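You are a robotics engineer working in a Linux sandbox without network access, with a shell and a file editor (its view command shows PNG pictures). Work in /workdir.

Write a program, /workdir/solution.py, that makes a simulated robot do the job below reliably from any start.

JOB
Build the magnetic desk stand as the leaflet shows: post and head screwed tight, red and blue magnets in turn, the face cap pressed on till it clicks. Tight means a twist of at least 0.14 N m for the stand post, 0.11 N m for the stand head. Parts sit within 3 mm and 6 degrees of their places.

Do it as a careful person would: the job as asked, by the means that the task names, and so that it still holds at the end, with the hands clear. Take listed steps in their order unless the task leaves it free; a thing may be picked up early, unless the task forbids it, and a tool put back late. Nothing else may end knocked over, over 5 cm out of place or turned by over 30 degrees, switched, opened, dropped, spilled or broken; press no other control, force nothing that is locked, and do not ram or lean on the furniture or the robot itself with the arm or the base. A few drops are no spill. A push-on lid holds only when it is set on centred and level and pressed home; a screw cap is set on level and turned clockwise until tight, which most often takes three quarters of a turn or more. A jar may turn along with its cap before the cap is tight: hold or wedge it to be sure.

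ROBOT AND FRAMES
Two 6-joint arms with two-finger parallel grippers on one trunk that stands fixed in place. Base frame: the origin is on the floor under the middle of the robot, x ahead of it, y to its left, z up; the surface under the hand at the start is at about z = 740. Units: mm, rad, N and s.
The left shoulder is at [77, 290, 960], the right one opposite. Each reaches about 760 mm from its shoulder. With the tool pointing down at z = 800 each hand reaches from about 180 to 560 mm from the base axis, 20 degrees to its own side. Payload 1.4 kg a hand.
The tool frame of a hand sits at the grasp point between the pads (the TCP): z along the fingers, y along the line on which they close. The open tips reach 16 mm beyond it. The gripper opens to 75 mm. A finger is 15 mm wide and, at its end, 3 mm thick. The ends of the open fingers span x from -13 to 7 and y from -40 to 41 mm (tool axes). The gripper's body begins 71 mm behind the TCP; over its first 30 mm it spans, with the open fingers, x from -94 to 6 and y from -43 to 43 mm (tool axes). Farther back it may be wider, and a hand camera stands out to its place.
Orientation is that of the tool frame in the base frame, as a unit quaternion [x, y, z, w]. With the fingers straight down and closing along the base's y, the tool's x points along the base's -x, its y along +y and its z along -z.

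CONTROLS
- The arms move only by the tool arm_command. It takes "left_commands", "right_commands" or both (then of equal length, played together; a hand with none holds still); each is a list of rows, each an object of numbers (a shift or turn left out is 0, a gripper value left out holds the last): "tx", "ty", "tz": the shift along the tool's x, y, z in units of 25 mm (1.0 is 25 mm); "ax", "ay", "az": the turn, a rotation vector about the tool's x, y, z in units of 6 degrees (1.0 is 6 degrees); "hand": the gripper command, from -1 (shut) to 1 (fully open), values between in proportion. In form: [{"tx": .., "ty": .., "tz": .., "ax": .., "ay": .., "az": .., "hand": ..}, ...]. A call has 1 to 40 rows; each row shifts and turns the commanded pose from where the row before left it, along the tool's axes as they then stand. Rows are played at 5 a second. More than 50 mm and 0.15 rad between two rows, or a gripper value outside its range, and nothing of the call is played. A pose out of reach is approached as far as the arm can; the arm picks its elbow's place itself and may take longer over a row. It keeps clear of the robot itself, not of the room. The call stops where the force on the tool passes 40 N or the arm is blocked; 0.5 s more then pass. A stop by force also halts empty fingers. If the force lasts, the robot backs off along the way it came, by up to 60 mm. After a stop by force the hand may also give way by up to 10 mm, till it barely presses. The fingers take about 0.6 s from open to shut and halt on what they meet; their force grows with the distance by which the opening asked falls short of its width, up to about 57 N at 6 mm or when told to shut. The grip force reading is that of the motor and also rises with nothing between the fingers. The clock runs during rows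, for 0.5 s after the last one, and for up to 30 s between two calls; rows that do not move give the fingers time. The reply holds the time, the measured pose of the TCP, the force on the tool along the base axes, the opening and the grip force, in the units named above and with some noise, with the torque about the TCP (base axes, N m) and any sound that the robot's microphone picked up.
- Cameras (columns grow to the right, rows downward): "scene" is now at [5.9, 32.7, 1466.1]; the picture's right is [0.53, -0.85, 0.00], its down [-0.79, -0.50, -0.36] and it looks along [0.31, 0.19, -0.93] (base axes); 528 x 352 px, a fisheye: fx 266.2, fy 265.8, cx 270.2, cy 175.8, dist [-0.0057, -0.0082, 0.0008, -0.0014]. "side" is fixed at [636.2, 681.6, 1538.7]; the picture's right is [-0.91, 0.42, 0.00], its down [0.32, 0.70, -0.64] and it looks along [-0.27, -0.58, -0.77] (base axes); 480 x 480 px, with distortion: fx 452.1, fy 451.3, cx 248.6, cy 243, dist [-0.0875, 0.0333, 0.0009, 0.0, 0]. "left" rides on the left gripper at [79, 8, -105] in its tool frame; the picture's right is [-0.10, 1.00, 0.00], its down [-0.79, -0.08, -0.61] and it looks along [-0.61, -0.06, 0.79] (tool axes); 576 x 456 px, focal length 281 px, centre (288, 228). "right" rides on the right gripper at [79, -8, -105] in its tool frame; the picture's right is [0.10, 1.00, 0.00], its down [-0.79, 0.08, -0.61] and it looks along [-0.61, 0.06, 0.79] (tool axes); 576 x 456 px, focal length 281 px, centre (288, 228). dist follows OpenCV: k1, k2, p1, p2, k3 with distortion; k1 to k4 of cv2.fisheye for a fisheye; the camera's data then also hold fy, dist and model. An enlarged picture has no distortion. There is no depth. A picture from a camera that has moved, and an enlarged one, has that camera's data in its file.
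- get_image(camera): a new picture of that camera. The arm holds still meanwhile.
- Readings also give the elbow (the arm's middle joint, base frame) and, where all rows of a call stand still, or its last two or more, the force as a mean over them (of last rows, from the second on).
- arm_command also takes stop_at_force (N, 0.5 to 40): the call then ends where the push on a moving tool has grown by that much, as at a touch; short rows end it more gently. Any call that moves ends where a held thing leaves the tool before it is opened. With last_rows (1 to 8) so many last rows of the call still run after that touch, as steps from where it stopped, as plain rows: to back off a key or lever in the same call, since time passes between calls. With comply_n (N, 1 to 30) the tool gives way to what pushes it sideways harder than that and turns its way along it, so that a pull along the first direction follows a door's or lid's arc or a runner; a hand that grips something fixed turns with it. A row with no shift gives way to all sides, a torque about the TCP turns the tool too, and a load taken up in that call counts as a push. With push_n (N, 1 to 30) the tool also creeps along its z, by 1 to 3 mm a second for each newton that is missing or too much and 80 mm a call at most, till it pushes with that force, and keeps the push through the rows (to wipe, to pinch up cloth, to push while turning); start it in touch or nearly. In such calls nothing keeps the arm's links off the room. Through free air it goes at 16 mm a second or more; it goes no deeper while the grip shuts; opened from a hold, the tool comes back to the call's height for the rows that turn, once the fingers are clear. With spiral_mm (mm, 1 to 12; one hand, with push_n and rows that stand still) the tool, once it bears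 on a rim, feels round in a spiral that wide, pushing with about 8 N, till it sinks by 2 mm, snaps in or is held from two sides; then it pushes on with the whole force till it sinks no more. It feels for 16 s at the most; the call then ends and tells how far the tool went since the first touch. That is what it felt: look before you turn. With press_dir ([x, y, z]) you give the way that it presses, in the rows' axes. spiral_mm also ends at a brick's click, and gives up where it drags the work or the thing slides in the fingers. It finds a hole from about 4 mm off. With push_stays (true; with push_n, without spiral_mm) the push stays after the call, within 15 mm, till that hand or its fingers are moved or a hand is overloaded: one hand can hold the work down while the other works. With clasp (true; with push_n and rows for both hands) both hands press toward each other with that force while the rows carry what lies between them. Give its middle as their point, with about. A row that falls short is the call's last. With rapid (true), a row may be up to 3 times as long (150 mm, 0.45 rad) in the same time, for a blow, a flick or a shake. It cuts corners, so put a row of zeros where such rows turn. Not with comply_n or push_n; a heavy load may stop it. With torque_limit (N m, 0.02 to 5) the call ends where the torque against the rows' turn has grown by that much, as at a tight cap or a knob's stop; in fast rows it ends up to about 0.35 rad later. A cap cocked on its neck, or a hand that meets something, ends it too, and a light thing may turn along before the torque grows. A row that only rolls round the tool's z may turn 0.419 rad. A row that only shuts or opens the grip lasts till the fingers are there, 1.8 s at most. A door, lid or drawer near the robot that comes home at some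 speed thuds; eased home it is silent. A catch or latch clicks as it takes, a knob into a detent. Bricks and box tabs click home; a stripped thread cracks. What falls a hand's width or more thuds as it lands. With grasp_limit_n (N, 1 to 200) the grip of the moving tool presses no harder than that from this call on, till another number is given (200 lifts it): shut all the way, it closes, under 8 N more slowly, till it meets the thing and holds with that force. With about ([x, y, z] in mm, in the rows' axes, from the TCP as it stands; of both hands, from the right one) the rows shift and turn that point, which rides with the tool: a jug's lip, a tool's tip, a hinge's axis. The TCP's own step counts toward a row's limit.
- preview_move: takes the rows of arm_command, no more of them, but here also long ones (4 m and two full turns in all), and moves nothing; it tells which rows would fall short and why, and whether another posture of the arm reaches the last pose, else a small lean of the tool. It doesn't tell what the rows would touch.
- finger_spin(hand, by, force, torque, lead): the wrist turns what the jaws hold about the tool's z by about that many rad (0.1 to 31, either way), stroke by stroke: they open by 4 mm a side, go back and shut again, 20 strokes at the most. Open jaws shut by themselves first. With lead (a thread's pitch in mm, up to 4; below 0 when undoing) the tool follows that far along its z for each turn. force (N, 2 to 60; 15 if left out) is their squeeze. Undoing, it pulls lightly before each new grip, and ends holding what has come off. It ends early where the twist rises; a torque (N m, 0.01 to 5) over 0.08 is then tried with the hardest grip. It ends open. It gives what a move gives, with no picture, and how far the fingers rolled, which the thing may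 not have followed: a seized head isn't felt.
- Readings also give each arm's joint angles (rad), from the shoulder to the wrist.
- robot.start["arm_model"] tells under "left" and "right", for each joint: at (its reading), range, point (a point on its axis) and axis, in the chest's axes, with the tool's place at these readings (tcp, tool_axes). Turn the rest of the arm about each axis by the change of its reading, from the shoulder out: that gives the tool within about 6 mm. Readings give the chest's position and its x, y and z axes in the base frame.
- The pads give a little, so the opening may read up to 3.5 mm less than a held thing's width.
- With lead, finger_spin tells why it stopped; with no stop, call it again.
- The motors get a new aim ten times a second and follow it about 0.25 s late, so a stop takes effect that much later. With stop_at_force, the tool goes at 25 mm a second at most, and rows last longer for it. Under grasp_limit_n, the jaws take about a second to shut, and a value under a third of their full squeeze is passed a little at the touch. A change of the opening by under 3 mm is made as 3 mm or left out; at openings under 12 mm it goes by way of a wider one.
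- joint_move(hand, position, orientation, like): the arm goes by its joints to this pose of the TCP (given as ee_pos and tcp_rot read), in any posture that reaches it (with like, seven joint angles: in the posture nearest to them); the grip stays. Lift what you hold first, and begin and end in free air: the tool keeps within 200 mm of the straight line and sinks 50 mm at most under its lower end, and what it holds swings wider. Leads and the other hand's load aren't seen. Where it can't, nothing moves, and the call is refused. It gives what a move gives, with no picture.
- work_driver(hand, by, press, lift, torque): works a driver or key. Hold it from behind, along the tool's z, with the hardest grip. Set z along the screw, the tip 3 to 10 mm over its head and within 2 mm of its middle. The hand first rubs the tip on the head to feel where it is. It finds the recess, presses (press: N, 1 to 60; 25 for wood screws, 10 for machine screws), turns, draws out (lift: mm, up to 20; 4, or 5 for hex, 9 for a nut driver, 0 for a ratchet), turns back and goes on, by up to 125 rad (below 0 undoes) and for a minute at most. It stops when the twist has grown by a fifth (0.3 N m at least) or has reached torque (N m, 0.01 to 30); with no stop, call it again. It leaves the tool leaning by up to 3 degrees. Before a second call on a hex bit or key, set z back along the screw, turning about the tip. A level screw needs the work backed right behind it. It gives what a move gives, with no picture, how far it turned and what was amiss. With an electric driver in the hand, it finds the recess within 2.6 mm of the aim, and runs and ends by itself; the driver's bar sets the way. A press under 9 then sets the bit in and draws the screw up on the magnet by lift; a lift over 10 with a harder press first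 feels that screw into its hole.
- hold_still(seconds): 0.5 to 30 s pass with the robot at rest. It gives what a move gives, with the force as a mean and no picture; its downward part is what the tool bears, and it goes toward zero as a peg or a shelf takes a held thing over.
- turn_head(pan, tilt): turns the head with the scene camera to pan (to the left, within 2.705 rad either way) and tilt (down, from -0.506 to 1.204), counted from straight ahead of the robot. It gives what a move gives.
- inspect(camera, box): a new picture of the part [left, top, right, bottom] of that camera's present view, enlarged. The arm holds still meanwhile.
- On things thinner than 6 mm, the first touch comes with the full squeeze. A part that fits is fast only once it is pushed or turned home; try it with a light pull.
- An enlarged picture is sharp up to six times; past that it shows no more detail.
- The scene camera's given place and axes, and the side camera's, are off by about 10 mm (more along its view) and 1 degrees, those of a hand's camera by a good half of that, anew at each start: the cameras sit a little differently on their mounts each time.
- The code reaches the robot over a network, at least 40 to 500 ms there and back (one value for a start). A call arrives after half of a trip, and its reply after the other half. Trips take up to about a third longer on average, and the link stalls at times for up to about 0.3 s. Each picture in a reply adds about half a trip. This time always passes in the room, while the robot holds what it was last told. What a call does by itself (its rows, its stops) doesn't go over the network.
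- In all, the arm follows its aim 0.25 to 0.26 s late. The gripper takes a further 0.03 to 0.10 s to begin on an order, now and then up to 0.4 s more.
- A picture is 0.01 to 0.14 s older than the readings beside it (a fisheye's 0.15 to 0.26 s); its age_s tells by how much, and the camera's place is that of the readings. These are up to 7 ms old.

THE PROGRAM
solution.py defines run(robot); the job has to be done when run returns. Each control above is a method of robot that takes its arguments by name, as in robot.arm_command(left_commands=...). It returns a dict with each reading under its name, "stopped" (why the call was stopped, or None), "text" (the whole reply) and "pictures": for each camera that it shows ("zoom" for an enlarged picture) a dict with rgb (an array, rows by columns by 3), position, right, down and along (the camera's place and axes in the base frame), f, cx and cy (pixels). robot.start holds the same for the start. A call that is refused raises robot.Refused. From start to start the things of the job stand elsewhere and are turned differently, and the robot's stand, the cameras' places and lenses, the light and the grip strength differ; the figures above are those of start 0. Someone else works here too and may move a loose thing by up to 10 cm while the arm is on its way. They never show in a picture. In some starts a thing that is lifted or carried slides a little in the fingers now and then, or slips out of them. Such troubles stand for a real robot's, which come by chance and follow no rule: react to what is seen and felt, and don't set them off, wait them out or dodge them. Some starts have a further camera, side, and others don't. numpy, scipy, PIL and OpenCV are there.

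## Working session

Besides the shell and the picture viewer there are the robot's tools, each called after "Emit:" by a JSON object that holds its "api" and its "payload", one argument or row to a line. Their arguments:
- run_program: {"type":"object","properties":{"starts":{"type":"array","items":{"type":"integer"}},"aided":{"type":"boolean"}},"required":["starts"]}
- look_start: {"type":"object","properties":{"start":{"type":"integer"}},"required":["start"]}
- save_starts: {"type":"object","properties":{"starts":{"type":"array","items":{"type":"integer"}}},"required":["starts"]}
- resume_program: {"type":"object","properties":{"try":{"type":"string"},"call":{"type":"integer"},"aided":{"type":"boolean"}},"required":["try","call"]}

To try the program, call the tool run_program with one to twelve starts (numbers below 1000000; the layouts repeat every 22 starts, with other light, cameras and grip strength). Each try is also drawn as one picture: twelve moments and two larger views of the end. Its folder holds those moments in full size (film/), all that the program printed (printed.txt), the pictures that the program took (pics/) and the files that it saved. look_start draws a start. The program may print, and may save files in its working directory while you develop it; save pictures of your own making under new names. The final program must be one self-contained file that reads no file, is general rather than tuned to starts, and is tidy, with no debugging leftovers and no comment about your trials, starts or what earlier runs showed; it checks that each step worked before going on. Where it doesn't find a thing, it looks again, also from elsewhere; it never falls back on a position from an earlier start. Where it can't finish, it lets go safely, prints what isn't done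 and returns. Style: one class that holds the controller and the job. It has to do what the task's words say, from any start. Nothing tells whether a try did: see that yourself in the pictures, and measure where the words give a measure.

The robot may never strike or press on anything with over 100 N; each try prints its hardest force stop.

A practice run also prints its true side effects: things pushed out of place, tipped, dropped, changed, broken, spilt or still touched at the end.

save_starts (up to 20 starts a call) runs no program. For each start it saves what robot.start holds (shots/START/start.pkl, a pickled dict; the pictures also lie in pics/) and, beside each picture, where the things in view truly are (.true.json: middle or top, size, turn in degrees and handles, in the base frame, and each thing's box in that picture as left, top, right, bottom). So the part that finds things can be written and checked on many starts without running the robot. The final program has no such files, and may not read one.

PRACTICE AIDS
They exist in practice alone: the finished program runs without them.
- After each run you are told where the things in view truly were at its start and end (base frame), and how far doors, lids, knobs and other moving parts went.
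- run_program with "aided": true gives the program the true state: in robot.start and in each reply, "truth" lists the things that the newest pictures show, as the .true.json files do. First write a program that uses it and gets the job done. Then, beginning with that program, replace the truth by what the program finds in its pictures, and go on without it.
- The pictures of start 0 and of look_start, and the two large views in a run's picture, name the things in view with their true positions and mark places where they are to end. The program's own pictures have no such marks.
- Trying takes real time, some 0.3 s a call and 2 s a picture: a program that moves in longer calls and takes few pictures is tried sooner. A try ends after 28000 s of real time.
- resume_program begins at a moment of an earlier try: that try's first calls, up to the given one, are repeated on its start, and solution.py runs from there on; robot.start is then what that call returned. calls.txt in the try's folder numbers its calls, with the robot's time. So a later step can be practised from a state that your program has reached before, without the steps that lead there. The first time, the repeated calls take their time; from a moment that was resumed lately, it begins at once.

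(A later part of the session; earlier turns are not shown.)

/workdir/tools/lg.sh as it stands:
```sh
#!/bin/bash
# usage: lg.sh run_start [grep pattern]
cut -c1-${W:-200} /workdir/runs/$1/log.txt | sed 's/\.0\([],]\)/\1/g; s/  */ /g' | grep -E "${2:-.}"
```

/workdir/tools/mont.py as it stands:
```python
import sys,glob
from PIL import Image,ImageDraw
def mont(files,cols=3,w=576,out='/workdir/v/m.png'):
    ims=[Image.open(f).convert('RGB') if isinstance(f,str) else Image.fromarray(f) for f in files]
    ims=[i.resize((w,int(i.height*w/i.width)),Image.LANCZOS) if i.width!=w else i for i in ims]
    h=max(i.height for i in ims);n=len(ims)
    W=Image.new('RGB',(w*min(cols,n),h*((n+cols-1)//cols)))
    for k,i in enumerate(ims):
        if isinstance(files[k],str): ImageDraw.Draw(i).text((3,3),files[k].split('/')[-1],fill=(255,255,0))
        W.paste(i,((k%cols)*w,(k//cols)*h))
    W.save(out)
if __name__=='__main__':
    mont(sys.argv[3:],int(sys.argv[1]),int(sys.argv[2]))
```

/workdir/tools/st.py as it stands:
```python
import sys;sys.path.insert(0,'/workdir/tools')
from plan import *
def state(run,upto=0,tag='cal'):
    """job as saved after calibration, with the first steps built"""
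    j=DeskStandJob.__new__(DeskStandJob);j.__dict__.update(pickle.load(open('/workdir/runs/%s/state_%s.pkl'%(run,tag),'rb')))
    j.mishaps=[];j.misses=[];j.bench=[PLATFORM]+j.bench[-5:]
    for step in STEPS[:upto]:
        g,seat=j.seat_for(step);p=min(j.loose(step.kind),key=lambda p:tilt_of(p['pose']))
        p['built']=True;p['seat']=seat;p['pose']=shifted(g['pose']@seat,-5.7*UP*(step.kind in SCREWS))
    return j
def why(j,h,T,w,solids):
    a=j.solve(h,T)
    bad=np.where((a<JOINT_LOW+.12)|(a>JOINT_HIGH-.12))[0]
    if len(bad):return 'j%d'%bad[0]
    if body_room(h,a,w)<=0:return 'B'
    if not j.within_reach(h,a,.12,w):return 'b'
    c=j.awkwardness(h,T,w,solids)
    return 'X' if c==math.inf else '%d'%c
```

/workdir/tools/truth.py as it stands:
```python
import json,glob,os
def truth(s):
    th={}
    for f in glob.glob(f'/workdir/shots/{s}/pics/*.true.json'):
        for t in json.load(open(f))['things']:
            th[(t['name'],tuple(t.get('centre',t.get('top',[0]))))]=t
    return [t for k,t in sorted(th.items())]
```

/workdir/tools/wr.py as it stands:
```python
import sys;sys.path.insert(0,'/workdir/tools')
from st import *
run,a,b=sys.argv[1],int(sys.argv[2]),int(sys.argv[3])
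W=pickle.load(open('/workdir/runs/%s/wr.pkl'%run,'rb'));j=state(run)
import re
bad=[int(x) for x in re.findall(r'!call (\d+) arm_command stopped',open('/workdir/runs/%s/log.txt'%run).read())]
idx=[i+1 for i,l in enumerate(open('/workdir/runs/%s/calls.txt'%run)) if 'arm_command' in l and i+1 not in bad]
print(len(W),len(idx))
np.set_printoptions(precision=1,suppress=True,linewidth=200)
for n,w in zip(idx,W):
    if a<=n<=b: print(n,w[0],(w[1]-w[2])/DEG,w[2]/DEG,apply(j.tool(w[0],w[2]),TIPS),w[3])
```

```bash
cd /workdir && for s in 49 56 59 34 44 55; do echo == $s; W=400 tools/lg.sh 040_start$s 'TROUBLE|SETDOWN|SITS False|DROP|PICK post|STOCK|stopped in' | sed -E 's/^(STOCK v[0-9]+).*(post\([^ ]*) .*(# [0-9]+)/\1 \2 \3/' | sed -n '/DROP/,$p' | grep -v dropped | cut -c1-110; done
```

```text
== 49
DROP post [477. 157. 795.] # 242
STOCK v55 post(457,166)t90 # 254
PICK post left cost 22.98 pitch -45 lean 0 at [457. 167. 762.] calls 14 open 19.10 grasp [-34.77 -0. 49.07] # 
SETDOWN left [458.7 333.39 752. ] # 278
PICK post left cost 0.03 pitch 10 lean 0 at [459. 332. 752.] calls 11 open 19.10 grasp [ 9.23 0. 60.78] # 292
SETDOWN left [432.19 253.23 757.88] # 805
SETDOWN left [458.67 333.26 753.22] # 833
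TROUBLE the blue does not go in v146 red 0.64 stand 0.52 head 0.79
SETDOWN left [438.44 293.52 752. ] # 971
STOCK v148 cap(449,-231) blue(517,-141) blue(435,292) # 980
== 56
DROP post [561. 149. 766.] # 240
STOCK v51 post(585,140)t89 # 252
PICK post left cost 41.43 pitch 130 lean 90 at [585. 141. 762.] calls 8 open 18.80 grasp [ 39.23 0. -19.03] # 
SETDOWN left [398.57 168.93 761.83] # 270
PICK post right cost 36.47 pitch -50 lean 0 at [398. 169. 762.] calls 11 open 18.80 grasp [-37.63 0. 45.87] # 
SETDOWN right [403.83 -11.81 752. ] # 293
PICK post right cost 3.83 pitch 25 lean 0 at [404. -9. 752.] calls 18 open 19.10 grasp [23.51 0. 58.34] # 314
TROUBLE the head is not where it was v80 head 0.15
STOCK v82 head(594,-134) cap(670,-253)t16 red(465,-257) red(450,-225) red(371,-171) blue(405,-258) blue(401,-2
TROUBLE the arm did not get there: out of reach v140 red 0.80 red 0.80
TROUBLE the arm did not get there: out of reach v140 red 0.80 red 0.80
STOCK v142 cap(671,-253)t16 blue(345,17)t89 # 927
TROUBLE the hand cannot be lined up v144 red 0.72 red 0.72
STOCK v146 cap(671,-253)t15 blue(343,23) # 959
SETDOWN left [416.83 128.31 757.89] # 981
SETDOWN right [ 445.02 -191.44 753.22] # 1013
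DROP cap [ 672. -256. 815.] # 1068
STOCK v168 cap(690,-252) # 1080
== 59
DROP post [478. 170. 797.] # 248
STOCK v58 post(369,151)t89 # 260
 !call 269 arm_command stopped in row 8 (left hand): the held thing left the tool; the commanded pose is now t
TROUBLE the arm did not get there: stopped in row 8 (left hand): the held thing left the tool; the commanded p
STOCK v62 post(370,155)t90 # 278
PICK post left cost 8.81 pitch 55 lean 90 at [371. 155. 762.] calls 11 open 19.10 grasp [42.69 -0. 42.12] # 29
SETDOWN left [462.84 268.13 761.94] # 298
PICK post left cost 32.83 pitch 50 lean 0 at [462. 265. 762.] calls 8 open 19.10 grasp [40.46 -0. 46.07] # 309
TROUBLE the hand cannot be lined up v71 post 0.87 stand 0.61 foot 0.35
SETDOWN left [305.6 -6.27 752. ] # 369
STOCK v73 post(544,70)t89 # 378
TROUBLE the hand cannot be lined up v77 post 0.27
STOCK v79 post(544,70)t89 # 417
TROUBLE the fingers did not close on the post v83 post 0.23
STOCK v85 post(543,-108)t89 # 446
TROUBLE the post is not where it was v88 post 0.17
STOCK v90 post(543,-108)t90 # 473
TROUBLE the post is not where it was v93 post 0.16
STOCK v95 post(538,-108)t89 # 496
TROUBLE the fingers did not close on the post v101 post 0.32
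TROUBLE the fingers did not close on the post v101 post 0.32
== 34
DROP post [599. 127. 794.] # 239
STOCK v52 post(363,123)t90 # 251
TROUBLE the fingers did not close on the post v56 post 0.38
STOCK v58 post(363,123)t90 # 289
TROUBLE the fingers did not close on the post v63 post 0.41
STOCK v65 post(363,123)t90 # 331
TROUBLE the fingers did not close on the post v74 post 0.30
STOCK v76 post(366,-54)t89 # 386
TROUBLE the fingers did not close on the post v79 post 0.36
STOCK v81 post(366,-54)t89 # 413
TROUBLE the fingers did not close on the post v87 post 0.30
STOCK v89 post(363,123)t90 # 453
TROUBLE the fingers did not close on the post v94 post 0.36
STOCK v96 post(366,-54)t89 # 483
TROUBLE the post cannot be taken v105 post 0.37
TROUBLE the post cannot be taken v105 post 0.37
== 44
DROP ring [398. 316. 829.] # 225
STOCK v50 post(539,184) # 237
PICK post left cost 0.34 pitch 15 lean 0 at [540. 184. 752.] calls 10 open 18.90 grasp [14.46 0. 61.65] # 285
DROP post [540. 185. 816.] # 286
STOCK v61 post(539,184) # 298
PICK post left cost 1.67 pitch 10 lean 0 at [539. 184. 752.] calls 9 open 18.90 grasp [11. -0. 61.84] # 310
DROP red [434. -71. 836.] # 780
STOCK v113 cap(592,-245) red(420,-216) red(595,-213)t89 red(631,62) blue(466,-127) blue(360,-215) blue(319,-10
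SETDOWN right [ 463.92 -245.87 757.88] # 894
SETDOWN right [358.73 -24.17 757.88] # 917
SETDOWN right [444.3 190.09 753.22] # 937
== 55
DROP ballast [337. 131. 821.] # 97
STOCK v29 post(439,124) # 109
TROUBLE the ballast is not where it was v30 ballast 0.14
STOCK v32 post(439,124) # 123
PICK post left cost 0.31 pitch 15 lean 0 at [439. 125. 752.] calls 12 open 18.90 grasp [14.46 0. 61.27] # 279
DROP post [431. 149. 797.] # 280
STOCK v62 post(390,135)t89 # 292
PICK post right cost 36.51 pitch -50 lean 0 at [390. 136. 762.] calls 18 open 18.90 grasp [-39.03 -0. 44.96] #
SETDOWN right [ 460.85 -210.97 752. ] # 320
PICK post right cost 0.32 pitch 15 lean 0 at [ 460. -211. 752.] calls 10 open 18.90 grasp [14.33 0. 61.3 ] # 3
```

```bash
cd /workdir && cat tools/vis.py | head -40; R=runs/040_start34/v;Q=runs/040_start59/v; python3 - <<'E'
import cv2,numpy as np
ims=[cv2.imread('/workdir/runs/%s.jpg'%n) for n in('040_start34/v/052','040_start59/v/073','040_start56/v/051','040_start55/v/062')]
print([i.shape for i in ims])
ims=[cv2.resize(i,(900,int(900*i.shape[0]/i.shape[1])))[:330] for i in ims]
ims=[np.pad(i,((0,330-len(i)),(0,0),(0,0))) for i in ims]
h=[cv2.resize(cv2.imread('/workdir/runs/%s.jpg'%n),(450,356)) for n in('040_start34/v/056','040_start59/v/069','040_start59/v/071','040_start55/v/064')]
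cv2.imwrite('/workdir/v/m.png',np.vstack([np.hstack(ims[:2]),np.hstack(ims[2:]),np.hstack(h)]))
E
W=170 tools/lg.sh 040_start59 . | sed -n '/# 298/,/# 378/p'; python3 tools/wr.py 040_start59 345 370
```

```text
import sys,pickle,glob,os
sys.path.insert(0,'/workdir/tools')
for f in sorted(glob.glob('/workdir/src/[0-2]*.py')): exec(compile(open(f).read(),f,'exec'))
from mont import mont
from truth import truth
np.set_printoptions(precision=2,suppress=True,linewidth=200)
def campose(c): 
    U,_,V=np.linalg.svd(np.array([c['right'],c['down'],c['along']]).T);return frame(c['position'],U@V)
def draw(view,items,scale=1,crop=None):
    im=cv2.resize(view['rgb'],None,fx=scale,fy=scale,interpolation=cv2.INTER_CUBIC).copy()
    for (shape,T),col in zip(items,[(255,0,255),(255,255,0),(0,255,255),(255,128,0)]*5):
        _,px,_=seen_edges(view,shape,T,7)
        for p in px: cv2.circle(im,tuple(np.round(((p+.5)*scale-.5)*16).astype(int)),10,col,-1,cv2.LINE_AA,4)
    return im
def load_views(run,idx):
    V=pickle.load(open(glob.glob(f'/workdir/runs/{run}*/views.pkl')[0],'rb'));out=[]
    for i in idx:
        o=V[i];v=make_view(dict(rgb=o['rgb'],f=o['f'],cx=o['centre'][0]+.5,cy=o['centre'][1]+.5),o['pose']);out.append({**o,**v})
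    return out
def last_fit(v,kind):
    f=[f for f in v['fits'].values() if f[0]==kind][-1];v['screens']=f[4];return f[1]

def load_view(run,i):
    o=pickle.load(open(f'/workdir/runs/{run}/v/{i:03d}.pkl','rb'));rgb=cv2.imdecode(o['png'],1)
    return {**o,**make_view(dict(rgb=rgb,f=o['f'],cx=o['centre'][0]+.5,cy=o['centre'][1]+.5),o['pose'])}
[(492, 1297, 3), (522, 1320, 3), (489, 1298, 3), (541, 1328, 3)]
SETDOWN left [462.84 268.13 761.94] # 298
 see v65 post 0.52 [461.27 267.44 761.33] tilt 90.00
 see v66 post 0.58 [461.91 267.34 761.65] tilt 90.00
PICK post left cost 32.83 pitch 50 lean 0 at [462. 265. 762.] calls 8 open 19.10 grasp [40.46 -0. 46.07] # 309
 watch v67 post 0.85 stand 0.69 foot 0.78 guide [ 0.06 -0. 0.61] held [ 0.27 3.31 18.09 -1.6 -1.8 0.11] grasp [38.26 -0.06 47.28]
 watch v68 post 0.88 stand 0.71 foot 0.85 guide [0.08 0.03 0.93] held [ 2.83 -3.34 18.33 -2.89 -2.74 -0.44] grasp [38.32 -0.05 47.34]
 watch v69 post 0.89 stand 0.65 foot 0.54 guide [0.15 0.02 0.02] held [ 4.53 -3.26 6.26 -2.41 -2.46 -0.28] grasp [38.23 -0.05 47.41]
 wiggle 7 post sank 10.6 of 4.1 [-1.4, -0.9, 1.4]
 watch v70 post 0.90 stand 0.61 foot 0.41 guide [ 0.08 0.22 -0.12] held [ -9.05 -11.51 -4.39 -2.07 -0.06 -1.46] grasp [38.18 -0.08 47.46]
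 wiggle 8 post sank 0.5 of 1.6 [-1.5, -0.6, 2.7]
 watch v71 post 0.87 stand 0.61 foot 0.35 guide [ 0.09 0.29 -0.07] held [ -1.7 -14.26 -4.62 -2.81 -1.18 -1.25] grasp [38.2 -0.09 47.48]
 wiggle 8 post sank -0.0 of 1.6 [-1.5, 0.5, 3.5]
TROUBLE the hand cannot be lined up v71 post 0.87 stand 0.61 foot 0.35
 release post z 11.1 [-1.9, 4.7, 7.4]
SETDOWN left [305.6 -6.27 752. ] # 369
STOCK v73 head(451,-161) cap(507,-274) post(544,70)t89 red(554,91) red(533,-19) red(348,-252) blue(311,-145) blue(288,-252) blue(219,-187)t90 # 378
378 378
345 left [0.6 1.8 0.4 4.1 1.5 0.7] [-40.   22.9 120.6 -14.6   0.1   4.8] [425.3   7.7 847. ] [-1.1, -0.7, 4.2]
346 left [0.6 1.8 0.4 4.1 1.5 0.7] [-40.   22.9 120.6 -14.6   0.1   4.8] [425.4   7.8 847. ] [-1.6, -0.5, 3.4]
347 left [0.6 1.8 0.4 4.1 1.4 0.7] [-40.   22.9 120.6 -14.6   0.2   4.8] [425.5   8.  846.9] [-0.7, -0.1, 3.7]
348 left [0.6 1.7 0.5 4.2 1.4 0.7] [-40.   23.  120.6 -14.6   0.2   4.8] [426.    7.9 846.9] [-1.5, 0.5, 3.5]
349 left [ 0.3 -1.7 -0.3  0.   0.3 -0.1] [-39.8  18.2 120.6 -11.5  -0.1   4.9] [424.5  10.1 875.8] [0.0, -1.2, -2.1]
350 left [ 0.5  1.1 -0.2  0.8  1.5  0.9] [-39.8  19.6 120.6 -10.8   0.9   5.3] [423.3  15.7 862.3] [-1.5, -0.3, 0.0]
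351 left [ 0.6 -0.2 -0.2  0.   0.1  0.1] [-39.8  19.5 120.6 -10.8   0.8   5.2] [423.2  15.2 862.9] [-1.1, -0.4, -0.2]
352 left [ 0.6 -0.3 -0.3  0.2 -0.1  0.1] [-39.8  19.5 120.6 -11.    0.9   5.1] [423.5  14.8 863.3] [-0.9, -1.3, -1.3]
353 left [ 0.6 -0.3 -0.2 -0.  -0.   0.1] [-39.8  19.5 120.6 -11.    0.9   5. ] [423.5  14.9 863.3] [-0.3, 0.2, -0.1]
354 left [ 0.6 -0.3 -0.2  0.  -0.1  0.1] [-39.8  19.6 120.6 -11.    1.    4.9] [423.7  14.9 863.3] [-0.1, 0.3, -0.4]
355 left [ 0.6 -0.2 -0.2 -0.   0.  -0. ] [-39.8  19.5 120.6 -11.    1.    4.9] [423.6  14.9 863.3] [0.1, 0.3, -0.9]
356 left [ 0.6 -0.3 -0.2  0.   0.  -0.2] [-39.8  19.5 120.6 -11.    1.    5.1] [423.7  15.  863.4] [-1.0, -1.1, -0.5]
357 left [ 0.6 -0.3 -0.2  0.  -0.   0.1] [-39.8  19.6 120.6 -11.    1.    5. ] [423.8  14.9 863.4] [-1.2, -0.9, -2.1]
358 left [ 0.6 -0.3 -0.2  0.  -0.1  0.1] [-39.8  19.5 120.6 -11.    1.1   4.9] [423.9  15.  863.4] [-0.6, -0.6, -0.7]
359 left [ 0.6 -0.2 -0.3  0.1  0.  -0.2] [-39.8  19.5 120.7 -11.1   1.1   5.1] [423.9  15.1 863.5] [-0.2, -0.8, -1.4]
360 left [ 0.6 -0.3 -0.2  0.  -0.   0.1] [-39.8  19.5 120.7 -11.1   1.1   5. ] [424.   15.1 863.6] [-0.5, -0.4, -0.5]
361 left [ 0.6 -0.3 -0.2 -0.  -0.1  0. ] [-39.8  19.5 120.6 -11.1   1.2   4.9] [424.1  15.1 863.5] [-1.1, -1.1, -1.0]
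362 left [ 0.6 -0.3 -0.2 -0.   0.1 -0.2] [-39.8  19.5 120.6 -11.1   1.1   5.1] [424.1  15.1 863.4] [-0.4, -0.8, -1.7]
363 left [ 0.2 -1.6 -0.3  0.4  0.  -0. ] [-39.8  12.9 120.7  -8.2   1.1   5.1] [423.3  15.3 908.1] [1.1, -1.0, -1.9]
364 left [-0.4 -1.3  0.2  1.2  0.5 -0.8] [-53.5  -0.9 132.9  -1.7   4.4   3.9] [302.5   1.9 905.6] [1.7, -1.1, -2.0]
365 left [-0.3  0.7  0.6 -1.4 -0.6 -0. ] [-53.7  14.7 139.1 -22.1   4.    3.9] [303.5  -3.9 819.8] [-0.1, -0.3, 0.9]
366 left [-0.4  2.2 -0.2  1.7  0.7 -0.7] [-53.7  18.9 139.  -29.6   4.2   3.7] [313.3 -15.5 812.8] [-1.9, 4.7, 7.4]
367 left [-0.4 -0.2 -0.2  0.1  0.1 -0.1] [-53.7  18.8 139.  -29.7   4.1   3.9] [313.7 -15.9 813.5] [-1.2, 2.1, 1.5]
368 left [-0.4 -0.3 -0.2  0.   0.   0. ] [-53.7  18.8 139.  -29.7   4.1   3.9] [313.7 -15.9 813.5] [-0.6, 0.5, -1.1]
369 left [ 0.2 -1.2 -0.4  1.5 -0.6  0.6] [-53.5  -1.8 139.2 -19.7   3.7   4.4] [314.8 -16.9 926. ] [1.0, -0.6, -1.2]
370 left [ 0.1 -0.9 -0.4  1.1  0.   0.6] [-53.3  -8.2 139.4 -19.4   3.7   4.7] [315.9 -15.9 969.1] [0.4, -0.5, -1.5]
```

View /workdir/v/m.png

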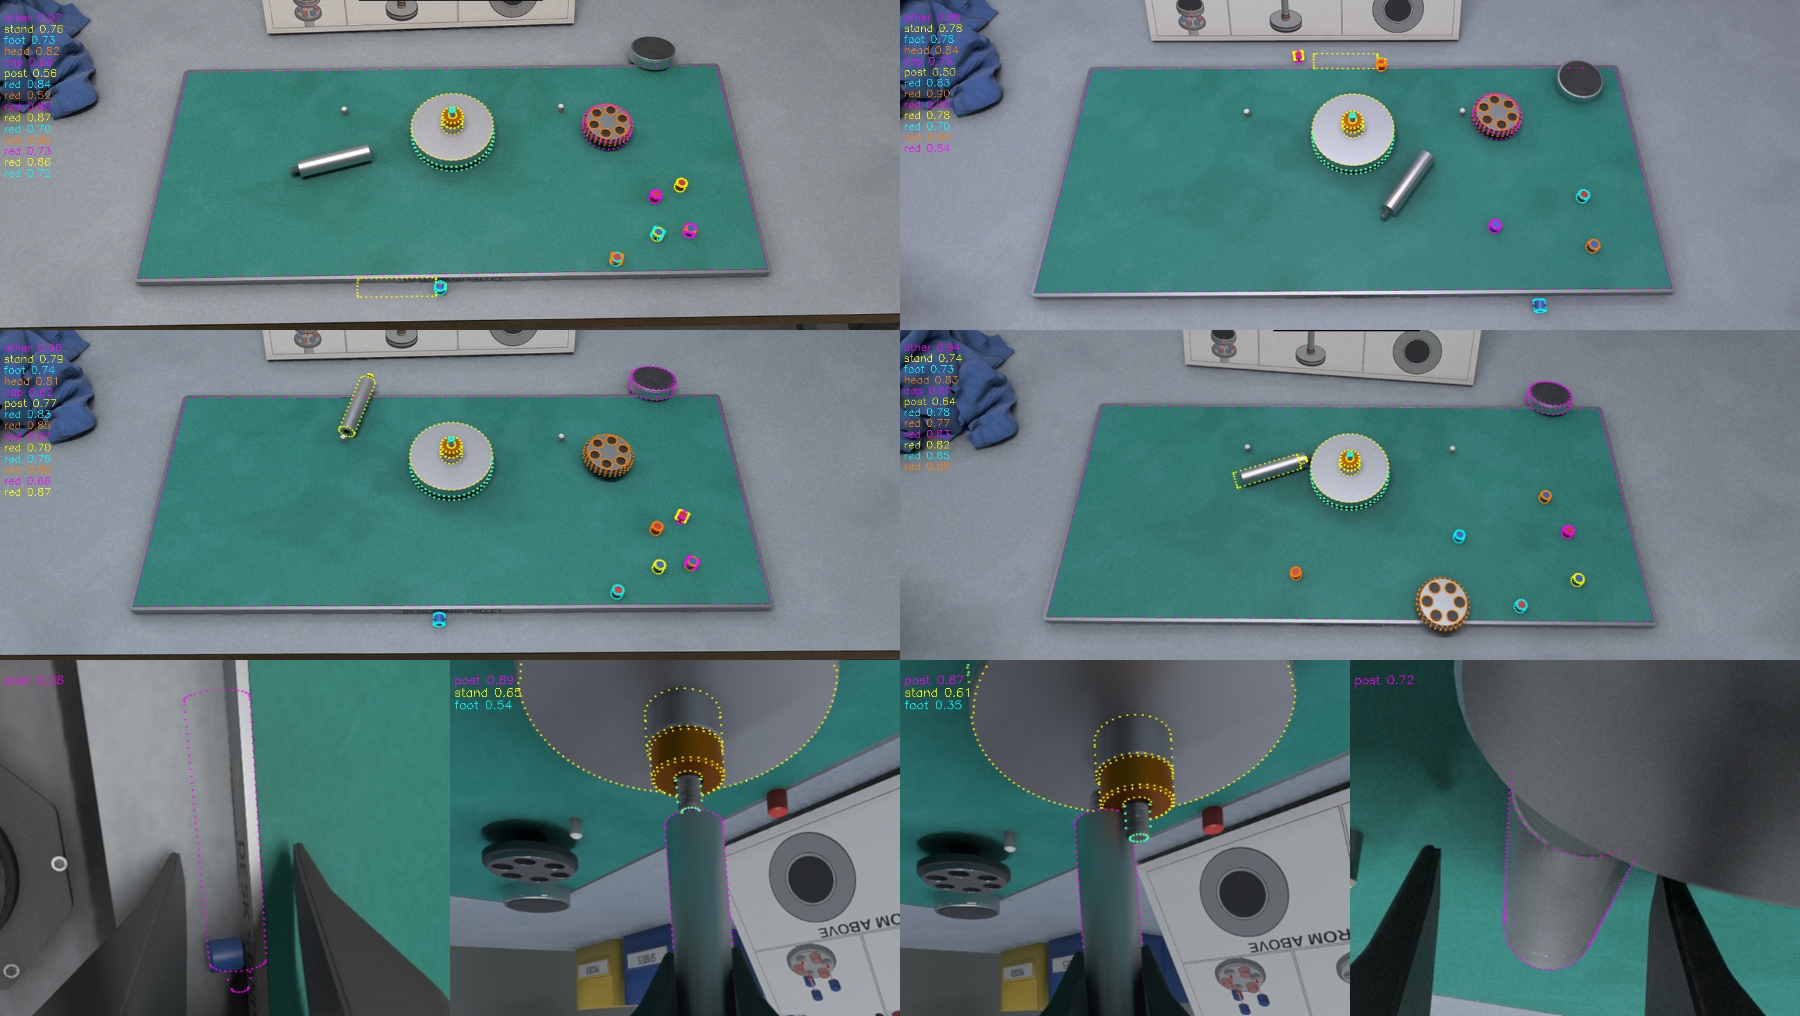

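```bash
cd /workdir && python3 tools/wr.py 040_start59 310 332;  W=170 tools/lg.sh 040_start49 . | grep -B22 "does not go in" | cut -c1-150
```

```text
378 378
310 left [ 0.4 -1.9 -0.2  0.7 -0.   0. ] [ 18.5  45.9  74.8  78.2 -33.3 -61.9] [447.  313.  886.9] [1.2, -0.3, -2.0]
311 left [-0.3 -1.7  0.9 -2.   0.6  0.9] [-39.9  15.5 120.7  -7.    2.4   5.1] [419.9  22.4 883.5] [3.0, -0.9, -1.0]
312 left [-0.4  1.1  0.8 -1.6 -0.6  0.9] [-39.9  18.2 120.8 -10.2   2.    5.2] [423.9  17.6 870.2] [0.1, -0.5, 0.4]
314 left [-0.5  1.7 -0.1 -0.6  0.5  0.1] [-40.   19.  120.7 -11.5   2.6   5.1] [427.4  16.2 868.4] [-1.0, 2.5, 2.8]
315 left [-0.5 -0.2 -0.3  0.1  0.6 -0.1] [-40.1  18.9 120.7 -11.6   2.    5.2] [426.1  14.3 869. ] [0.5, 0.0, -0.4]
316 left [-0.5 -0.2 -0.2 -0.   0.4  0. ] [-40.1  18.9 120.8 -11.6   1.6   5.2] [425.2  13.3 869.4] [0.7, -0.1, -1.0]
317 left [-0.5 -0.3 -0.2 -0.   0.1  0.1] [-40.1  18.9 120.8 -11.6   1.5   5.1] [425.   13.1 869.4] [-0.1, 1.1, -1.1]
318 left [-0.5 -0.3 -0.2  0.   0.   0. ] [-40.1  18.9 120.8 -11.6   1.5   5.1] [425.   13.  869.5] [0.0, 0.0, -0.6]
319 left [-0.5 -0.3 -0.2  0.5  0.   0. ] [-40.1  18.9 120.8 -12.1   1.5   5.1] [426.4  12.  870.8] [-0.5, 0.6, -0.6]
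321 left [-0.5 -0.3 -0.2  0.  -0.3 -0. ] [-40.1  18.9 120.8 -12.1   1.8   5.1] [426.9  12.6 870.8] [-0.2, 0.6, -1.1]
322 left [-0.4  1.9 -0.2  1.4 -0.   0. ] [-40.1  21.  120.7 -13.5   1.8   5.1] [427.7  11.9 857.8] [-1.1, 2.2, 2.3]
324 left [-0.3  2.   0.4  3.5  0.3 -0.2] [-40.1  21.  120.8 -13.4   1.9   5.1] [427.4  12.2 857.5] [0.0, 0.2, 4.0]
325 left [-0.2  2.   0.4  3.4  0.2 -0.1] [-40.2  21.  120.7 -13.4   2.    5. ] [427.4  12.2 857.4] [-0.7, 2.1, 3.6]
326 left [-0.3  2.   0.4  3.4  0.2 -0.1] [-40.1  21.1 120.7 -13.4   2.    5. ] [427.6  12.4 857.4] [-1.1, 0.8, 3.7]
327 left [-0.3  2.   0.4  3.4  0.2 -0.1] [-40.2  21.  120.7 -13.4   2.    5. ] [427.5  12.3 857.4] [-0.4, 1.9, 4.2]
328 left [-0.2  2.   0.4  3.4  0.1 -0.2] [-40.2  21.1 120.7 -13.4   2.1   5.1] [427.6  12.3 857.4] [-2.1, 0.9, 4.0]
329 left [0.1 1.9 0.4 3.7 1.2 0.3] [-40.5  21.2 120.8 -13.7   1.    4.6] [423.8   6.9 856.9] [-1.4, 1.1, 4.8]
330 left [0.2 1.1 0.4 2.5 1.9 0.5] [-40.6  22.  120.7 -12.6   0.3   4.4] [417.8   7.8 847.1] [-1.4, -0.9, 1.4]
332 left [0.9 2.5 0.4 2.  1.4 0.8] [-40.5  22.1 120.7 -12.7   0.2   4.5] [418.6   8.2 846.8] [-3.0, -1.0, 5.2]
PICK blue right cost 23.50 pitch 25 lean 0 at [252. 42. 752.] calls 6 open 10.60 grasp [ 5.86 -0. 23.49] # 874
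 watch v133 red 0.79 stand 0.71 head 0.78 guide [-0.01 0.03 -0.47] held [ 2.53 -2.96 23.81 0.92 -0.91 0.05] grasp [ 5. -0.06 23.46]
 watch v134 red 0.73 stand 0.66 head 0.76 guide [-0.01 0.01 -0.35] held [ 1.61 1.02 11.54 0.72 -0.12 -0.08] grasp [ 4.76 -0.03 23.68]
 watch v135 red 0.66 stand 0.65 head 0.77 guide [-0.01 0.02 -1.15] held [ 0.16 -0.47 4.17 0.84 0.09 -0.03] grasp [ 4.72 -0.03 23.69]
 wiggle 1 blue sank 3.8 of 2.1 [-1.7, -1.5, 3.7]
 watch v136 red 0.60 stand 0.64 head 0.75 guide [-0.07 0.05 -1.46] held [-0.34 -0.81 0.88 -0.02 0.55 0.08] grasp [ 4.41 0. 23.58]
 release blue z 147.4 [-2.5, -3, 1.2]
SITS True blue v137 stand 0.66 head 0.76 red 0.66 [ 0.29 -0.1 0.49 0.23 -0.23 -0.01] foot [417.26 37.18] 0.41 []
BUILT 9 blue # 891
 see v138 red 0.78 [ 276.01 -232.65 752.15] tilt 0.11
 see v139 red 0.71 [ 276.4 -232.73 752.16] tilt 0.10
PICK blue left cost 22.56 pitch 25 lean 0 at [ 275. -231. 752.] calls 11 open 10.90 grasp [ 4.85 0. 19.96] # 907
 watch v140 red 0.80 stand 0.71 head 0.84 guide [ 0.1 0.02 -0.99] held [-1.48 4.29 25.77 -1.29 -1.69 -0.08] grasp [ 4.16 -0.05 19.52]
 watch v141 red 0.73 stand 0.63 head 0.81 guide [ 0.03 0.05 -0.24] held [ 0.32 -0.24 11.43 -1.26 -0.79 -0.1 ] grasp [ 4.25 -0.07 19.35]
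 watch v142 red 0.65 stand 0.62 head 0.78 guide [-0.03 0.04 -1.29] held [-0.24 0.06 3.75 -0.73 -0.24 -0.07] grasp [ 4.2 -0.08 19.31]
 wiggle 8 blue sank 0.3 of 1.7 [-1.3, 1.3, 3.4]
 watch v143 red 0.76 stand 0.57 head 0.82 guide [-0.02 0.07 -0.18] held [-0.28 -0.88 11.44 -0.47 -0.52 -0.89] grasp [ 4.3 -0.08 19.18]
 watch v144 red 0.66 stand 0.52 head 0.78 guide [-0.05 0.03 -1.49] held [-0.96 0.04 3.62 -0.02 0.07 0.24] grasp [ 4.25 -0.08 19.15]
 wiggle 8 blue sank 0.2 of 1.6 [-2.1, 1.5, 2.9]
 watch v145 red 0.70 stand 0.52 head 0.81 guide [-0.03 0.06 -0.03] held [-0.88 -0.51 8.52 0.2 0.51 -0.64] grasp [ 4.33 -0.06 19.04]
 watch v146 red 0.64 stand 0.52 head 0.79 guide [-0.05 0.02 -1.57] held [ 0.42 -0.05 3.74 0.66 0.44 -0.5 ] grasp [ 4.28 -0.08 19. ]
 wiggle 8 blue sank 0.2 of 1.6 [-2.3, 1.5, 4]
TROUBLE the blue does not go in v146 red 0.64 stand 0.52 head 0.79
```

```bash
cd /workdir && python3 tools/wr.py 040_start49 897 907;  W=170 tools/lg.sh 040_start56 . | grep -A3 -B3 "out of reach\|lined" | cut -c1-250; sed -n 912,920p runs/040_start56/calls.txt; python3 tools/wr.py 040_start56 908 946
```

```text
915 916
897 left [ 0.2 -0.2  0.2  1.2  0.   0. ] [-66.9  60.6  56.8  34.8   2.6  -8.1] [ 278.4 -236.7  777.7] [0.3, -1.0, -0.6]
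898 left [ 0.3 -0.3 -0.4 -0.8 -0.1 -0. ] [-66.9  60.6  57.   35.6   2.7  -8.1] [ 276.6 -232.5  775.4] [0.8, -2.1, 0.3]
899 left [ 0.2 -0.2 -0.3  0.8  0.1  0. ] [-66.8  60.5  57.1  34.8   2.6  -8.1] [ 278.3 -235.1  776.3] [1.0, -1.8, 0.4]
900 left [ 0.2 -0.3 -0.2 -0.7  0.   0. ] [-66.9  60.6  57.1  35.5   2.6  -8.1] [ 276.9 -232.5  775.3] [0.8, -2.0, -0.1]
901 left [ 0.2 -0.3 -0.2  0.2  0.  -0. ] [-66.8  60.6  57.1  35.3   2.6  -8.1] [ 277.6 -233.3  775.6] [-0.3, 0.1, 0.3]
902 left [ 0.2  1.6 -0.3 -0.8 -0.   0.1] [-66.9  61.8  57.1  34.    2.6  -8.2] [ 277.5 -234.6  765.7] [-1.0, 1.2, 0.8]
903 left [ 0.2 -1.1 -0.   0.3  0.   0. ] [-66.8  62.6  56.9  33.7   2.6  -8.2] [ 277.9 -233.9  759. ] [0.5, -0.9, -0.4]
905 left [ 0.2 -0.3 -0.2  0.   0.   0. ] [-66.8  62.6  56.9  33.7   2.6  -8.2] [ 277.8 -233.8  758.6] [-0.3, 0.5, -0.5]
906 left [ 0.1 -2.3 -0.1  0.8  0.  -0.1] [-66.8  60.1  56.8  36.1   2.6  -8.1] [ 278.  -233.   781.2] [0.3, -1.5, -1.5]
907 left [-0.1 -1.3  0.1  1.   0.1 -0.2] [-66.6  38.4  56.5  57.1   2.5  -7.9] [ 257.4 -182.2  953.3] [0.7, -2.1, -0.4]
SITS True blue v139 stand 0.59 head 0.76 red 0.64 [-0.11 0.32 0.4 0.2 -0.61 -0. ] foot [548.03 -0.53] 0.70 []
BUILT 10 blue # 903
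 see v140 red 0.80 red 0.80 [350.54 31.02 746.45] tilt 90.00
 !call 913 arm_command None ["left hand out of reach, approached as far as the arm can: row 1 (row 1: the arm would meet the robot's body; short by 4.0 mm and 0.017 rad)
TROUBLE the arm did not get there: out of reach v140 red 0.80 red 0.80
 !call 916 arm_command None ["left hand out of reach, approached as far as the arm can: row 1 (row 1: the arm would meet the robot's body; short by 4.0 mm and 0.017 rad)
TROUBLE the arm did not get there: out of reach v140 red 0.80 red 0.80
 steer miss [ 0.45 0.94 -2.2 1.56 -2.22 1.2 ] at [-1.02 0.12 1.84 0.73 0.74 -0.79] # 920
 steer miss [-2.6 4.11 -2.36 2.05 2.02 -1.34] at [ 0.87 0.01 1.82 1.32 0. -0. ] # 921
STOCK v142 cap(671,-253)t16 blue(345,17)t89 # 927
 see v143 red 0.76 [349.19 21.9 745.25] tilt 90.00
 steer miss [ 0.7 2.14 -0.22 0.89 -2.11 1.25] at [-0.82 0.09 1.74 1.18 0.23 -0.77] # 933
 see v144 red 0.72 red 0.72 [348. 27.66 745.24] tilt 90.00
TROUBLE the hand cannot be lined up v144 red 0.72 red 0.72
STOCK v146 cap(671,-253)t15 blue(343,23) # 959
 see v147 red 0.39 red 0.73 [336.94 22.37 745.37] tilt 90.00
 see v148 red 0.74 red 0.49 [336.47 27.54 745.19] tilt 90.00
912 1839.9 s arm_command
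913 1840.7 s arm_command
914 1841.8 s arm_command
915 1843.2 s arm_command
916 1844.1 s arm_command
917 1845.1 s arm_command
918 1846.5 s arm_command
919 1849.6 s arm_command
920 1852.7 s arm_command
920 922
909 left [ 0.2  1.1  1.2 -0.8 -1.1  0.7] [-59.7  32.  127.3  -7.2  44.  -45.6] [341.2  28.6 767.7] [-0.2, -1.3, 0.8]
910 left [ 0.2 -0.3 -0.2  0.1 -0.   0.1] [-59.7  32.  127.3  -7.3  44.  -45.7] [341.2  27.9 767.9] [0.8, -1.4, -1.3]
911 left [ 0.1 -0.3 -0.2 -0.3  0.   0.4] [-59.6  32.  127.3  -7.   44.  -46.1] [340.9  28.9 767.2] [1.0, 0.5, -0.2]
912 left [ 0.1 -0.3 -0.1 -0.2 -0.1  0. ] [-59.6  32.1 127.2  -6.8  44.1 -46.1] [341.1  29.3 767.2] [0.2, 2.1, -0.5]
913 left [-0.1 -0.3  0.2 -1.2  0.1  0.2] [-59.4  32.  126.7  -5.   43.8 -46.4] [340.   31.7 766.1] [1.4, 0.4, -3.5]
914 left [-0.1 -0.3 -0.2 -0.2 -0.   0.1] [-59.4  32.  126.7  -4.8  43.8 -46.5] [339.9  32.1 766. ] [1.9, 0.4, -2.7]
915 left [ 0.  -0.3 -0.1 -0.1  0.  -0. ] [-59.4  32.  126.4  -4.3  43.8 -46.6] [339.6  32.2 765.9] [0.8, 1.1, -1.7]
916 left [-0.  -0.2 -0.2 -0.   0.  -0. ] [-59.4  32.  126.4  -4.3  43.7 -46.6] [339.9  32.1 766.1] [2.1, 0.4, -3.4]
917 left [-0.6 -1.7  0.3 -0.3  0.4  0.2] [-58.5  24.3 125.9   3.4  42.2 -45.2] [341.   34.5 802.9] [2.6, 0.2, -3.5]
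918 left [-1.2 -2.4  1.1 -0.7  2.2 -1.2] [-58.1   7.7 103.   43.1  40.  -44. ] [343.2  25.4 967. ] [-0.5, 0.5, -0.6]
919 left [ 2.8 -5.4  2.9 -1.2 -2.9  2. ] [ 47.3   4.5 101.9  77.5   2.   -1.4] [225.8 487.9 954. ] [0.9, -0.3, -1.3]
920 right [ 0.4  1.2 -0.9 -1.2 -0.7  0.6] [49.2  6.2 96.1 64.1 -6.4 41.8] [283.2 -38.2 967. ] [-1.5, -1.9, -0.8]
921 right [ 0.   1.1  0.9 -1.   0.  -0.6] [ 49.6  36.3 100.8  29.5  -6.4  41.5] [336.9  24.3 772.3] [0.0, 0.4, 0.9]
928 right [ 0.4 -1.  -1.2  1.  -0.1  0.5] [49.2  8.4 94.  63.7 -6.3 41. ] [290.7 -29.8 965.7] [-0.5, -0.7, -1.4]
929 right [-0.5 -1.   0.4  0.9  0.8 -1. ] [-49.7   0.2 104.5  75.3  -0.1   0.3] [ 219.2 -464.9  969.4] [2.1, -1.3, 0.7]
931 left [-0.9 -1.3 -0.8 -1.7  3.1 -2. ] [-46.4   7.3  99.6  68.8  11.1 -42.6] [272.4  87.5 944.8] [0.1, 0.1, -1.6]
932 left [ 0.1  1.1 -0.5 -0.3  2.4 -0.7] [-47.4  37.4 101.   34.9  11.9 -44. ] [331.2  20.7 768.2] [0.7, -0.1, 0.7]
933 left [ 0.9  0.6  0.4 -0.9  2.3  0.9] [-47.3  38.6 101.7  33.6  12.  -43.7] [329.9  24.1 758.5] [0.3, 0.1, 0.4]
934 left [ 1.  -0.2 -0.3  0.7  0.3  0.1] [-47.4  38.5 101.8  32.9  11.7 -43.8] [330.7  21.  758.7] [0.4, -0.1, 0.3]
936 left [ 0.9 -0.3 -0.2 -0.1  0.5  0. ] [-47.3  38.5 101.7  32.9  11.2 -43.8] [329.8  20.2 758.7] [0.8, -0.3, 0.3]
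937 left [ 0.8 -0.3 -0.2  0.   0.6 -0. ] [-47.2  38.6 101.7  32.9  10.6 -43.8] [328.9  19.4 758.6] [0.0, -0.5, 0.2]
938 left [ 0.8 -0.2 -0.5 -0.   0.5 -0. ] [-47.2  38.5 102.   32.9  10.1 -43.8] [326.4  19.8 757.9] [0.5, -1.8, -0.8]
939 left [ 0.7 -0.1 -0.2  0.   0.5  0. ] [-47.2  38.4 102.   32.9   9.6 -43.8] [325.9  18.5 758.8] [0.5, -1.0, 0.8]
940 left [ 0.8 -0.3 -0.2  0.3  0.5 -0. ] [-47.2  38.4 102.   32.6   9.1 -43.8] [325.3  16.  758.9] [0.2, 0.2, 0.7]
941 left [ 0.7 -0.2 -0.2 -0.   0.4 -0. ] [-47.2  38.4 102.   32.6   8.7 -43.8] [324.5  15.3 759.1] [0.4, 0.2, -0.2]
942 left [ 0.7 -0.4 -0.1 -0.   0.4  0. ] [-47.2  38.5 101.9  32.6   8.3 -43.8] [323.5  14.3 758.9] [0.0, -0.6, -0.3]
943 left [ 0.6 -0.2 -0.2 -0.5  0.6  0. ] [-47.1  38.4 101.9  33.2   7.6 -43.8] [321.2  14.7 759.5] [-0.9, -0.4, 0.8]
944 left [ 0.8 -0.2 -0.3  0.2  0.3  0. ] [-47.3  38.4 102.   33.    7.3 -43.8] [320.   13.  759.7] [0.1, -0.1, -0.5]
945 left [ 0.8 -0.2 -0.3 -0.   0.5 -0. ] [-47.3  38.3 102.   33.    6.8 -43.8] [318.8  11.9 760.1] [0.4, 0.2, 0.4]
946 left [ 0.7 -0.3 -0.2  0.1  0.4  0. ] [-47.2  38.3 102.   32.9   6.4 -43.8] [318.5  11.  760.1] [1.1, -1.0, -1.5]
```

```bash
cd /workdir && grep -h "out of reach" runs/040_start56/log.txt | grep call | cut -c1-700; grep -l "out of reach" runs/0[23]*/log.txt
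```

```text
  !call 913 arm_command None ["left hand out of reach, approached as far as the arm can: row 1 (row 1: the arm would meet the robot's body; short by 4.0 mm and 0.017 rad)"]
  !call 916 arm_command None ["left hand out of reach, approached as far as the arm can: row 1 (row 1: the arm would meet the robot's body; short by 4.0 mm and 0.017 rad)"]
runs/024_start3/log.txt
runs/026_start10/log.txt
runs/026_start16/log.txt
```

```bash
cd /workdir && grep -H "steer miss" runs/03[6-9]*/log.txt runs/040*/log.txt | sed 's/runs.//; s/.log.txt: *steer miss//; s/  */ /g' | cut -c1-140; grep -c "trim 12" runs/039*/log.txt runs/040*/log.txt | tr '\n' ' '
```

```text
036_start36 [ 0.03 -1.8 -0. 1.07 -0.02 -0.61] at [-0.43 0.95 1.71 0.81 -0.74 -1.08] # 893
036_start36 [-0.07 -1.6 0. 2.05 -0.17 0.01] at [-0.43 0.94 1.71 0.8 -0.74 -1.09] # 929
036_start36 [-0.09 0.84 -2.28 2.04 0.04 0.11] at [-0.62 0.66 0.93 1.25 -0.23 0.72] # 1054
036_start37 [ 0.19 -1.25 -0. 2.21 -0.63 0.11] at [-0.45 0.96 1.67 0.84 -0.7 -1. ] # 824
037_start28 [ 0.12 1.41 -4.23 2.68 1.12 -1.67] at [ 0.25 0.76 0.75 1.44 0. -0.01] # 11
037_start28 [ 0.05 -0.95 2.49 -1.05 0.33 0.24] at [ 0.25 1.09 0.75 1.22 0. -0.01] # 12
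037_start28 [-0.2 0.91 -2.51 0.28 0.52 0.08] at [ 0.76 1.19 0.63 0.89 -0.37 0.58] # 24
037_start28 [ 0.04 -1.92 0.99 -1.64 0.31 -0.17] at [ 0.76 1.09 0.6 1.02 -0.36 0.58] # 27
037_start28 [ 0.13 0.48 1.82 -0.6 -0.05 -0.26] at [-0.81 1.16 0.87 0.39 -0.04 0. ] # 701
037_start28 [ 0.14 0.75 -2.18 1.28 0.08 0.12] at [-0.35 0.65 1.16 0.58 -0.03 -0.01] # 715
037_start28 [-0.01 -0.97 1.7 -2.2 -0.02 0.23] at [ 0.32 1.23 0.79 0.4 0.03 -0.05] # 925
037_start33 [ 0.74 -0.88 -0. 0.91 1.93 0.07] at [ 0.13 0.36 2.3 0.27 -0.06 0.13] # 761
037_start38 [ 0.19 1.78 -2.06 -0.06 -0.91 0.47] at [-1.04 0.02 1.81 1.32 0. 0.02] # 44
037_start38 [ 0.53 -1.95 1.02 -0.09 0.01 0.32] at [-0.56 0.65 1.04 1.37 -0.17 -1.16] # 706
038_start25 [-0.21 -0.55 1.85 -1.1 0.15 -0.08] at [-0.42 1.02 1.02 0.99 -0.22 0.86] # 255
038_start26 [-0.53 1.35 -1.97 -0.23 -0.06 0.02] at [ 0.58 0.8 0.64 1.44 0.34 -1.41] # 42
038_start45 [-0.76 -0.86 1.86 -1.2 0.23 -0.67] at [-0.83 0.72 0.97 1.05 -0.06 -0.05] # 878
039_start41 [ 0.03 -2.94 -0.42 4.63 -0.09 0.31] at [-0.39 0.97 1.1 0.91 -0. -0.45] # 128
039_start41 [ 0.08 0.99 -2.07 0.99 0.31 -0.38] at [ 0.26 0.76 1.14 1.05 -0.08 0.02] # 177
039_start42 [ 0.2 0.44 -2.78 1.07 0.08 -0.02] at [-0.55 0.82 0.62 1.44 -0.05 0.18] # 68
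039_start43 [-0.08 -1.33 2.09 -1.04 -0.17 -0.11] at [ 0.5 1.04 0.9 1.06 -0.08 0.19] # 34
039_start43 [ 0.01 0.55 -2.18 1.27 -0.36 0.48] at [-0.62 0.92 0.91 1.14 -0. 0.02] # 52
039_start48 [ 0.47 0.04 0.17 0.16 -1. 1.82] at [-0.7 -0.04 1.87 1.32 0. 0.02] # 49
039_start48 [-0.17 -0.91 2.01 0.17 0.33 -0.32] at [-0.34 0.01 0.98 1.44 -0.32 0.43] # 752
039_start53 [ 0.19 1.41 -2.83 2.01 -0.27 -0.03] at [-0.71 0.89 0.51 1.44 0.24 -0.82] # 720
040_start56 [ 0.12 -5.37 -3.12 -10.16 -0.18 0.04] at [-0.33 1.35 0.5 1.45 0.03 0.07] # 240
040_start56 [ 0.05 2.25 -0. 2.45 -0.22 -0.02] at [-0.33 1.26 0.45 1.39 0.03 0.07] # 244
040_start56 [-0.1 -2.29 3.22 -1.43 0.1 -0.07] at [-0.32 0.94 0.45 1.44 0.02 0.07] # 245
040_start56 [-0.24 -1.05 1.89 -0.78 0.1 -0.1 ] at [0.53 0.75 0.99 0.74 0.01 0.1 ] # 756
040_start56 [ 0.45 0.94 -2.2 1.56 -2.22 1.2 ] at [-1.02 0.12 1.84 0.73 0.74 -0.79] # 920
040_start56 [-2.6 4.11 -2.36 2.05 2.02 -1.34] at [ 0.87 0.01 1.82 1.32 0. -0. ] # 921
040_start56 [ 0.7 2.14 -0.22 0.89 -2.11 1.25] at [-0.82 0.09 1.74 1.18 0.23 -0.77] # 933
040_start56 [-0.25 -1.67 2.65 -2.37 -0.6 0.08] at [ 0.05 0.83 0.77 1.01 -0.01 0.11] # 1054
040_start56 [ 0.31 1.25 -2.17 1.49 -0.21 -0.08] at [0.54 0.62 1.17 0.68 0. 0.11] # 1102
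runs/039_start40/log.txt:0 runs/039_start41/log.txt:1 runs/039_start42/log.txt:2 runs/039_start43/log.txt:1 runs/039_start48/log.txt:0 runs/039_start53/log.txt:3 runs/040_start34/log.txt:2 runs/040_start44/log.txt:2 runs/040_start49/log.txt:2 runs/040_start55/log.txt:2 runs/040_start56/log.txt:2 runs/040_start59/log.txt:0 
```

```bash
cd /workdir && W=170 tools/lg.sh 039_start41 . | grep -B5 -A8 "# 128" | cut -c1-170; python3 tools/wr.py 039_start41 121 131;R=runs/039_start41/v; python3 tools/mont.py 4 450 $R/029.jpg $R/030.jpg $R/031.jpg $R/032.jpg
```

```text
STOCK v27 cover(517,413) head(473,-107) cap(527,-203) ballast(396,238) ballast(335,237) post(505,237) ring(355,367) red(572,-64) red(389,-163) red(284,4) blue(369,-56) bl
 see v28 ballast 0.65 [397.91 241.87 751.53] tilt 0.04
 see v29 ballast 0.71 [397.99 239.81 751.54] tilt 0.04
 trim 12 None [ 0.06 -0.58 -0.71]
PICK ballast left cost 12.02 pitch 10 lean 0 at [397. 239. 752.] calls 19 open 53.50 grasp [ 3.2 0. 22.04] # 125
 steer miss [ 0.03 -2.94 -0.42 4.63 -0.09 0.31] at [-0.39 0.97 1.1 0.91 -0. -0.45] # 128
 watch v30 ballast 0.68 stand 0.71 foot 0.72 guide [ 0.13 -0.01 -1.6 ] held [-10.58 4.84 49.87 0.28 0.26 -0.5 ] grasp [ 2.98 -0.02 22.17]
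 watch v31 ballast 0.66 stand 0.69 foot 0.69 guide [-0.02 -0. 0.25] held [ 1.89 0.05 4.46 0.05 -1.14 -0.16] grasp [ 2.73 -0.03 22.23]
 watch v32 ballast 0.78 stand 0.65 foot 0.65 guide [-0.03 -0. -0.61] held [-0.18 0.08 0.31 0.06 -0.42 -0.3 ] grasp [ 2.81 -0.04 22.23]
 release ballast z 3.2 [-2.8, 1.2, 2.6]
SITS True ballast v33 stand 0.68 foot 0.68 ballast 0.83 [ 0.68 -0.19 -0.91 0.06 1.01 -0.19] foot [472.86 103.21] 0.37 []
BUILT 0 ballast # 143
 see v34 ballast 0.68 ballast 0.65 [335.65 239.77 751.55] tilt 0.04
 see v35 ballast 0.73 [335.8 239.4 751.54] tilt 0.03
764 764
121 left [-0.5 -0.3 -0.2  0.1 -0.   0. ] [ -7.8  32.8 111.8  26.2  -4.1  -7. ] [397.5 239.3 758.9] [-1.0, 0.9, 0.0]
122 left [-0.5 -0.3 -0.2  0.  -0.  -0. ] [ -7.8  32.8 111.8  26.2  -4.1  -7. ] [397.6 239.3 758.9] [-0.3, 0.3, 0.6]
123 left [-0.5 -0.3 -0.2 -0.   0.  -0. ] [ -7.8  32.8 111.8  26.2  -4.1  -7. ] [397.6 239.  759. ] [-1.3, 0.3, 0.0]
124 left [-0.5 -0.3 -0.2  0.   0.   0. ] [ -7.8  32.8 111.8  26.2  -4.1  -7. ] [397.6 239.  759. ] [-2.5, 0.1, 0.0]
125 left [-0.5 -2.3 -0.1  0.5  0.1  0. ] [ -7.8  29.4 111.7  29.7  -4.2  -7. ] [394.1 239.1 779.3] [0.6, 0.2, -2.0]
126 left [-0.5 -1.7  0.1  0.9 -0.1 -0.1] [ -7.7   9.  111.4  50.2  -4.1  -6.9] [349.  246.7 890.2] [1.8, 0.5, -1.4]
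127 left [-0.3  1.1 -1.4  0.6  1.  -0.6] [-22.1  42.1  62.9  66.   -0.2 -25.4] [462.8 115.1 892.2] [-4.5, 0.9, -2.3]
128 left [-0.4  4.2  0.3 -5.4  0.9 -0.2] [-22.   52.7  62.4  56.9  -0.1 -25.2] [484.7 106.7 812.3] [-4.3, 1.8, 10.7]
130 left [-0.4  1.  -0.3 -1.3 -0.  -1.1] [-22.   58.1  62.5  51.6  -0.1 -25.2] [491.1 104.1 768.3] [-2.8, 1.0, 1.0]
131 left [-0.3 -0.2 -0.2  0.9 -0.  -0.1] [-22.   58.   62.5  50.7  -0.1 -25.1] [495.1 102.4 768.8] [-0.5, 0.1, -1.0]
```

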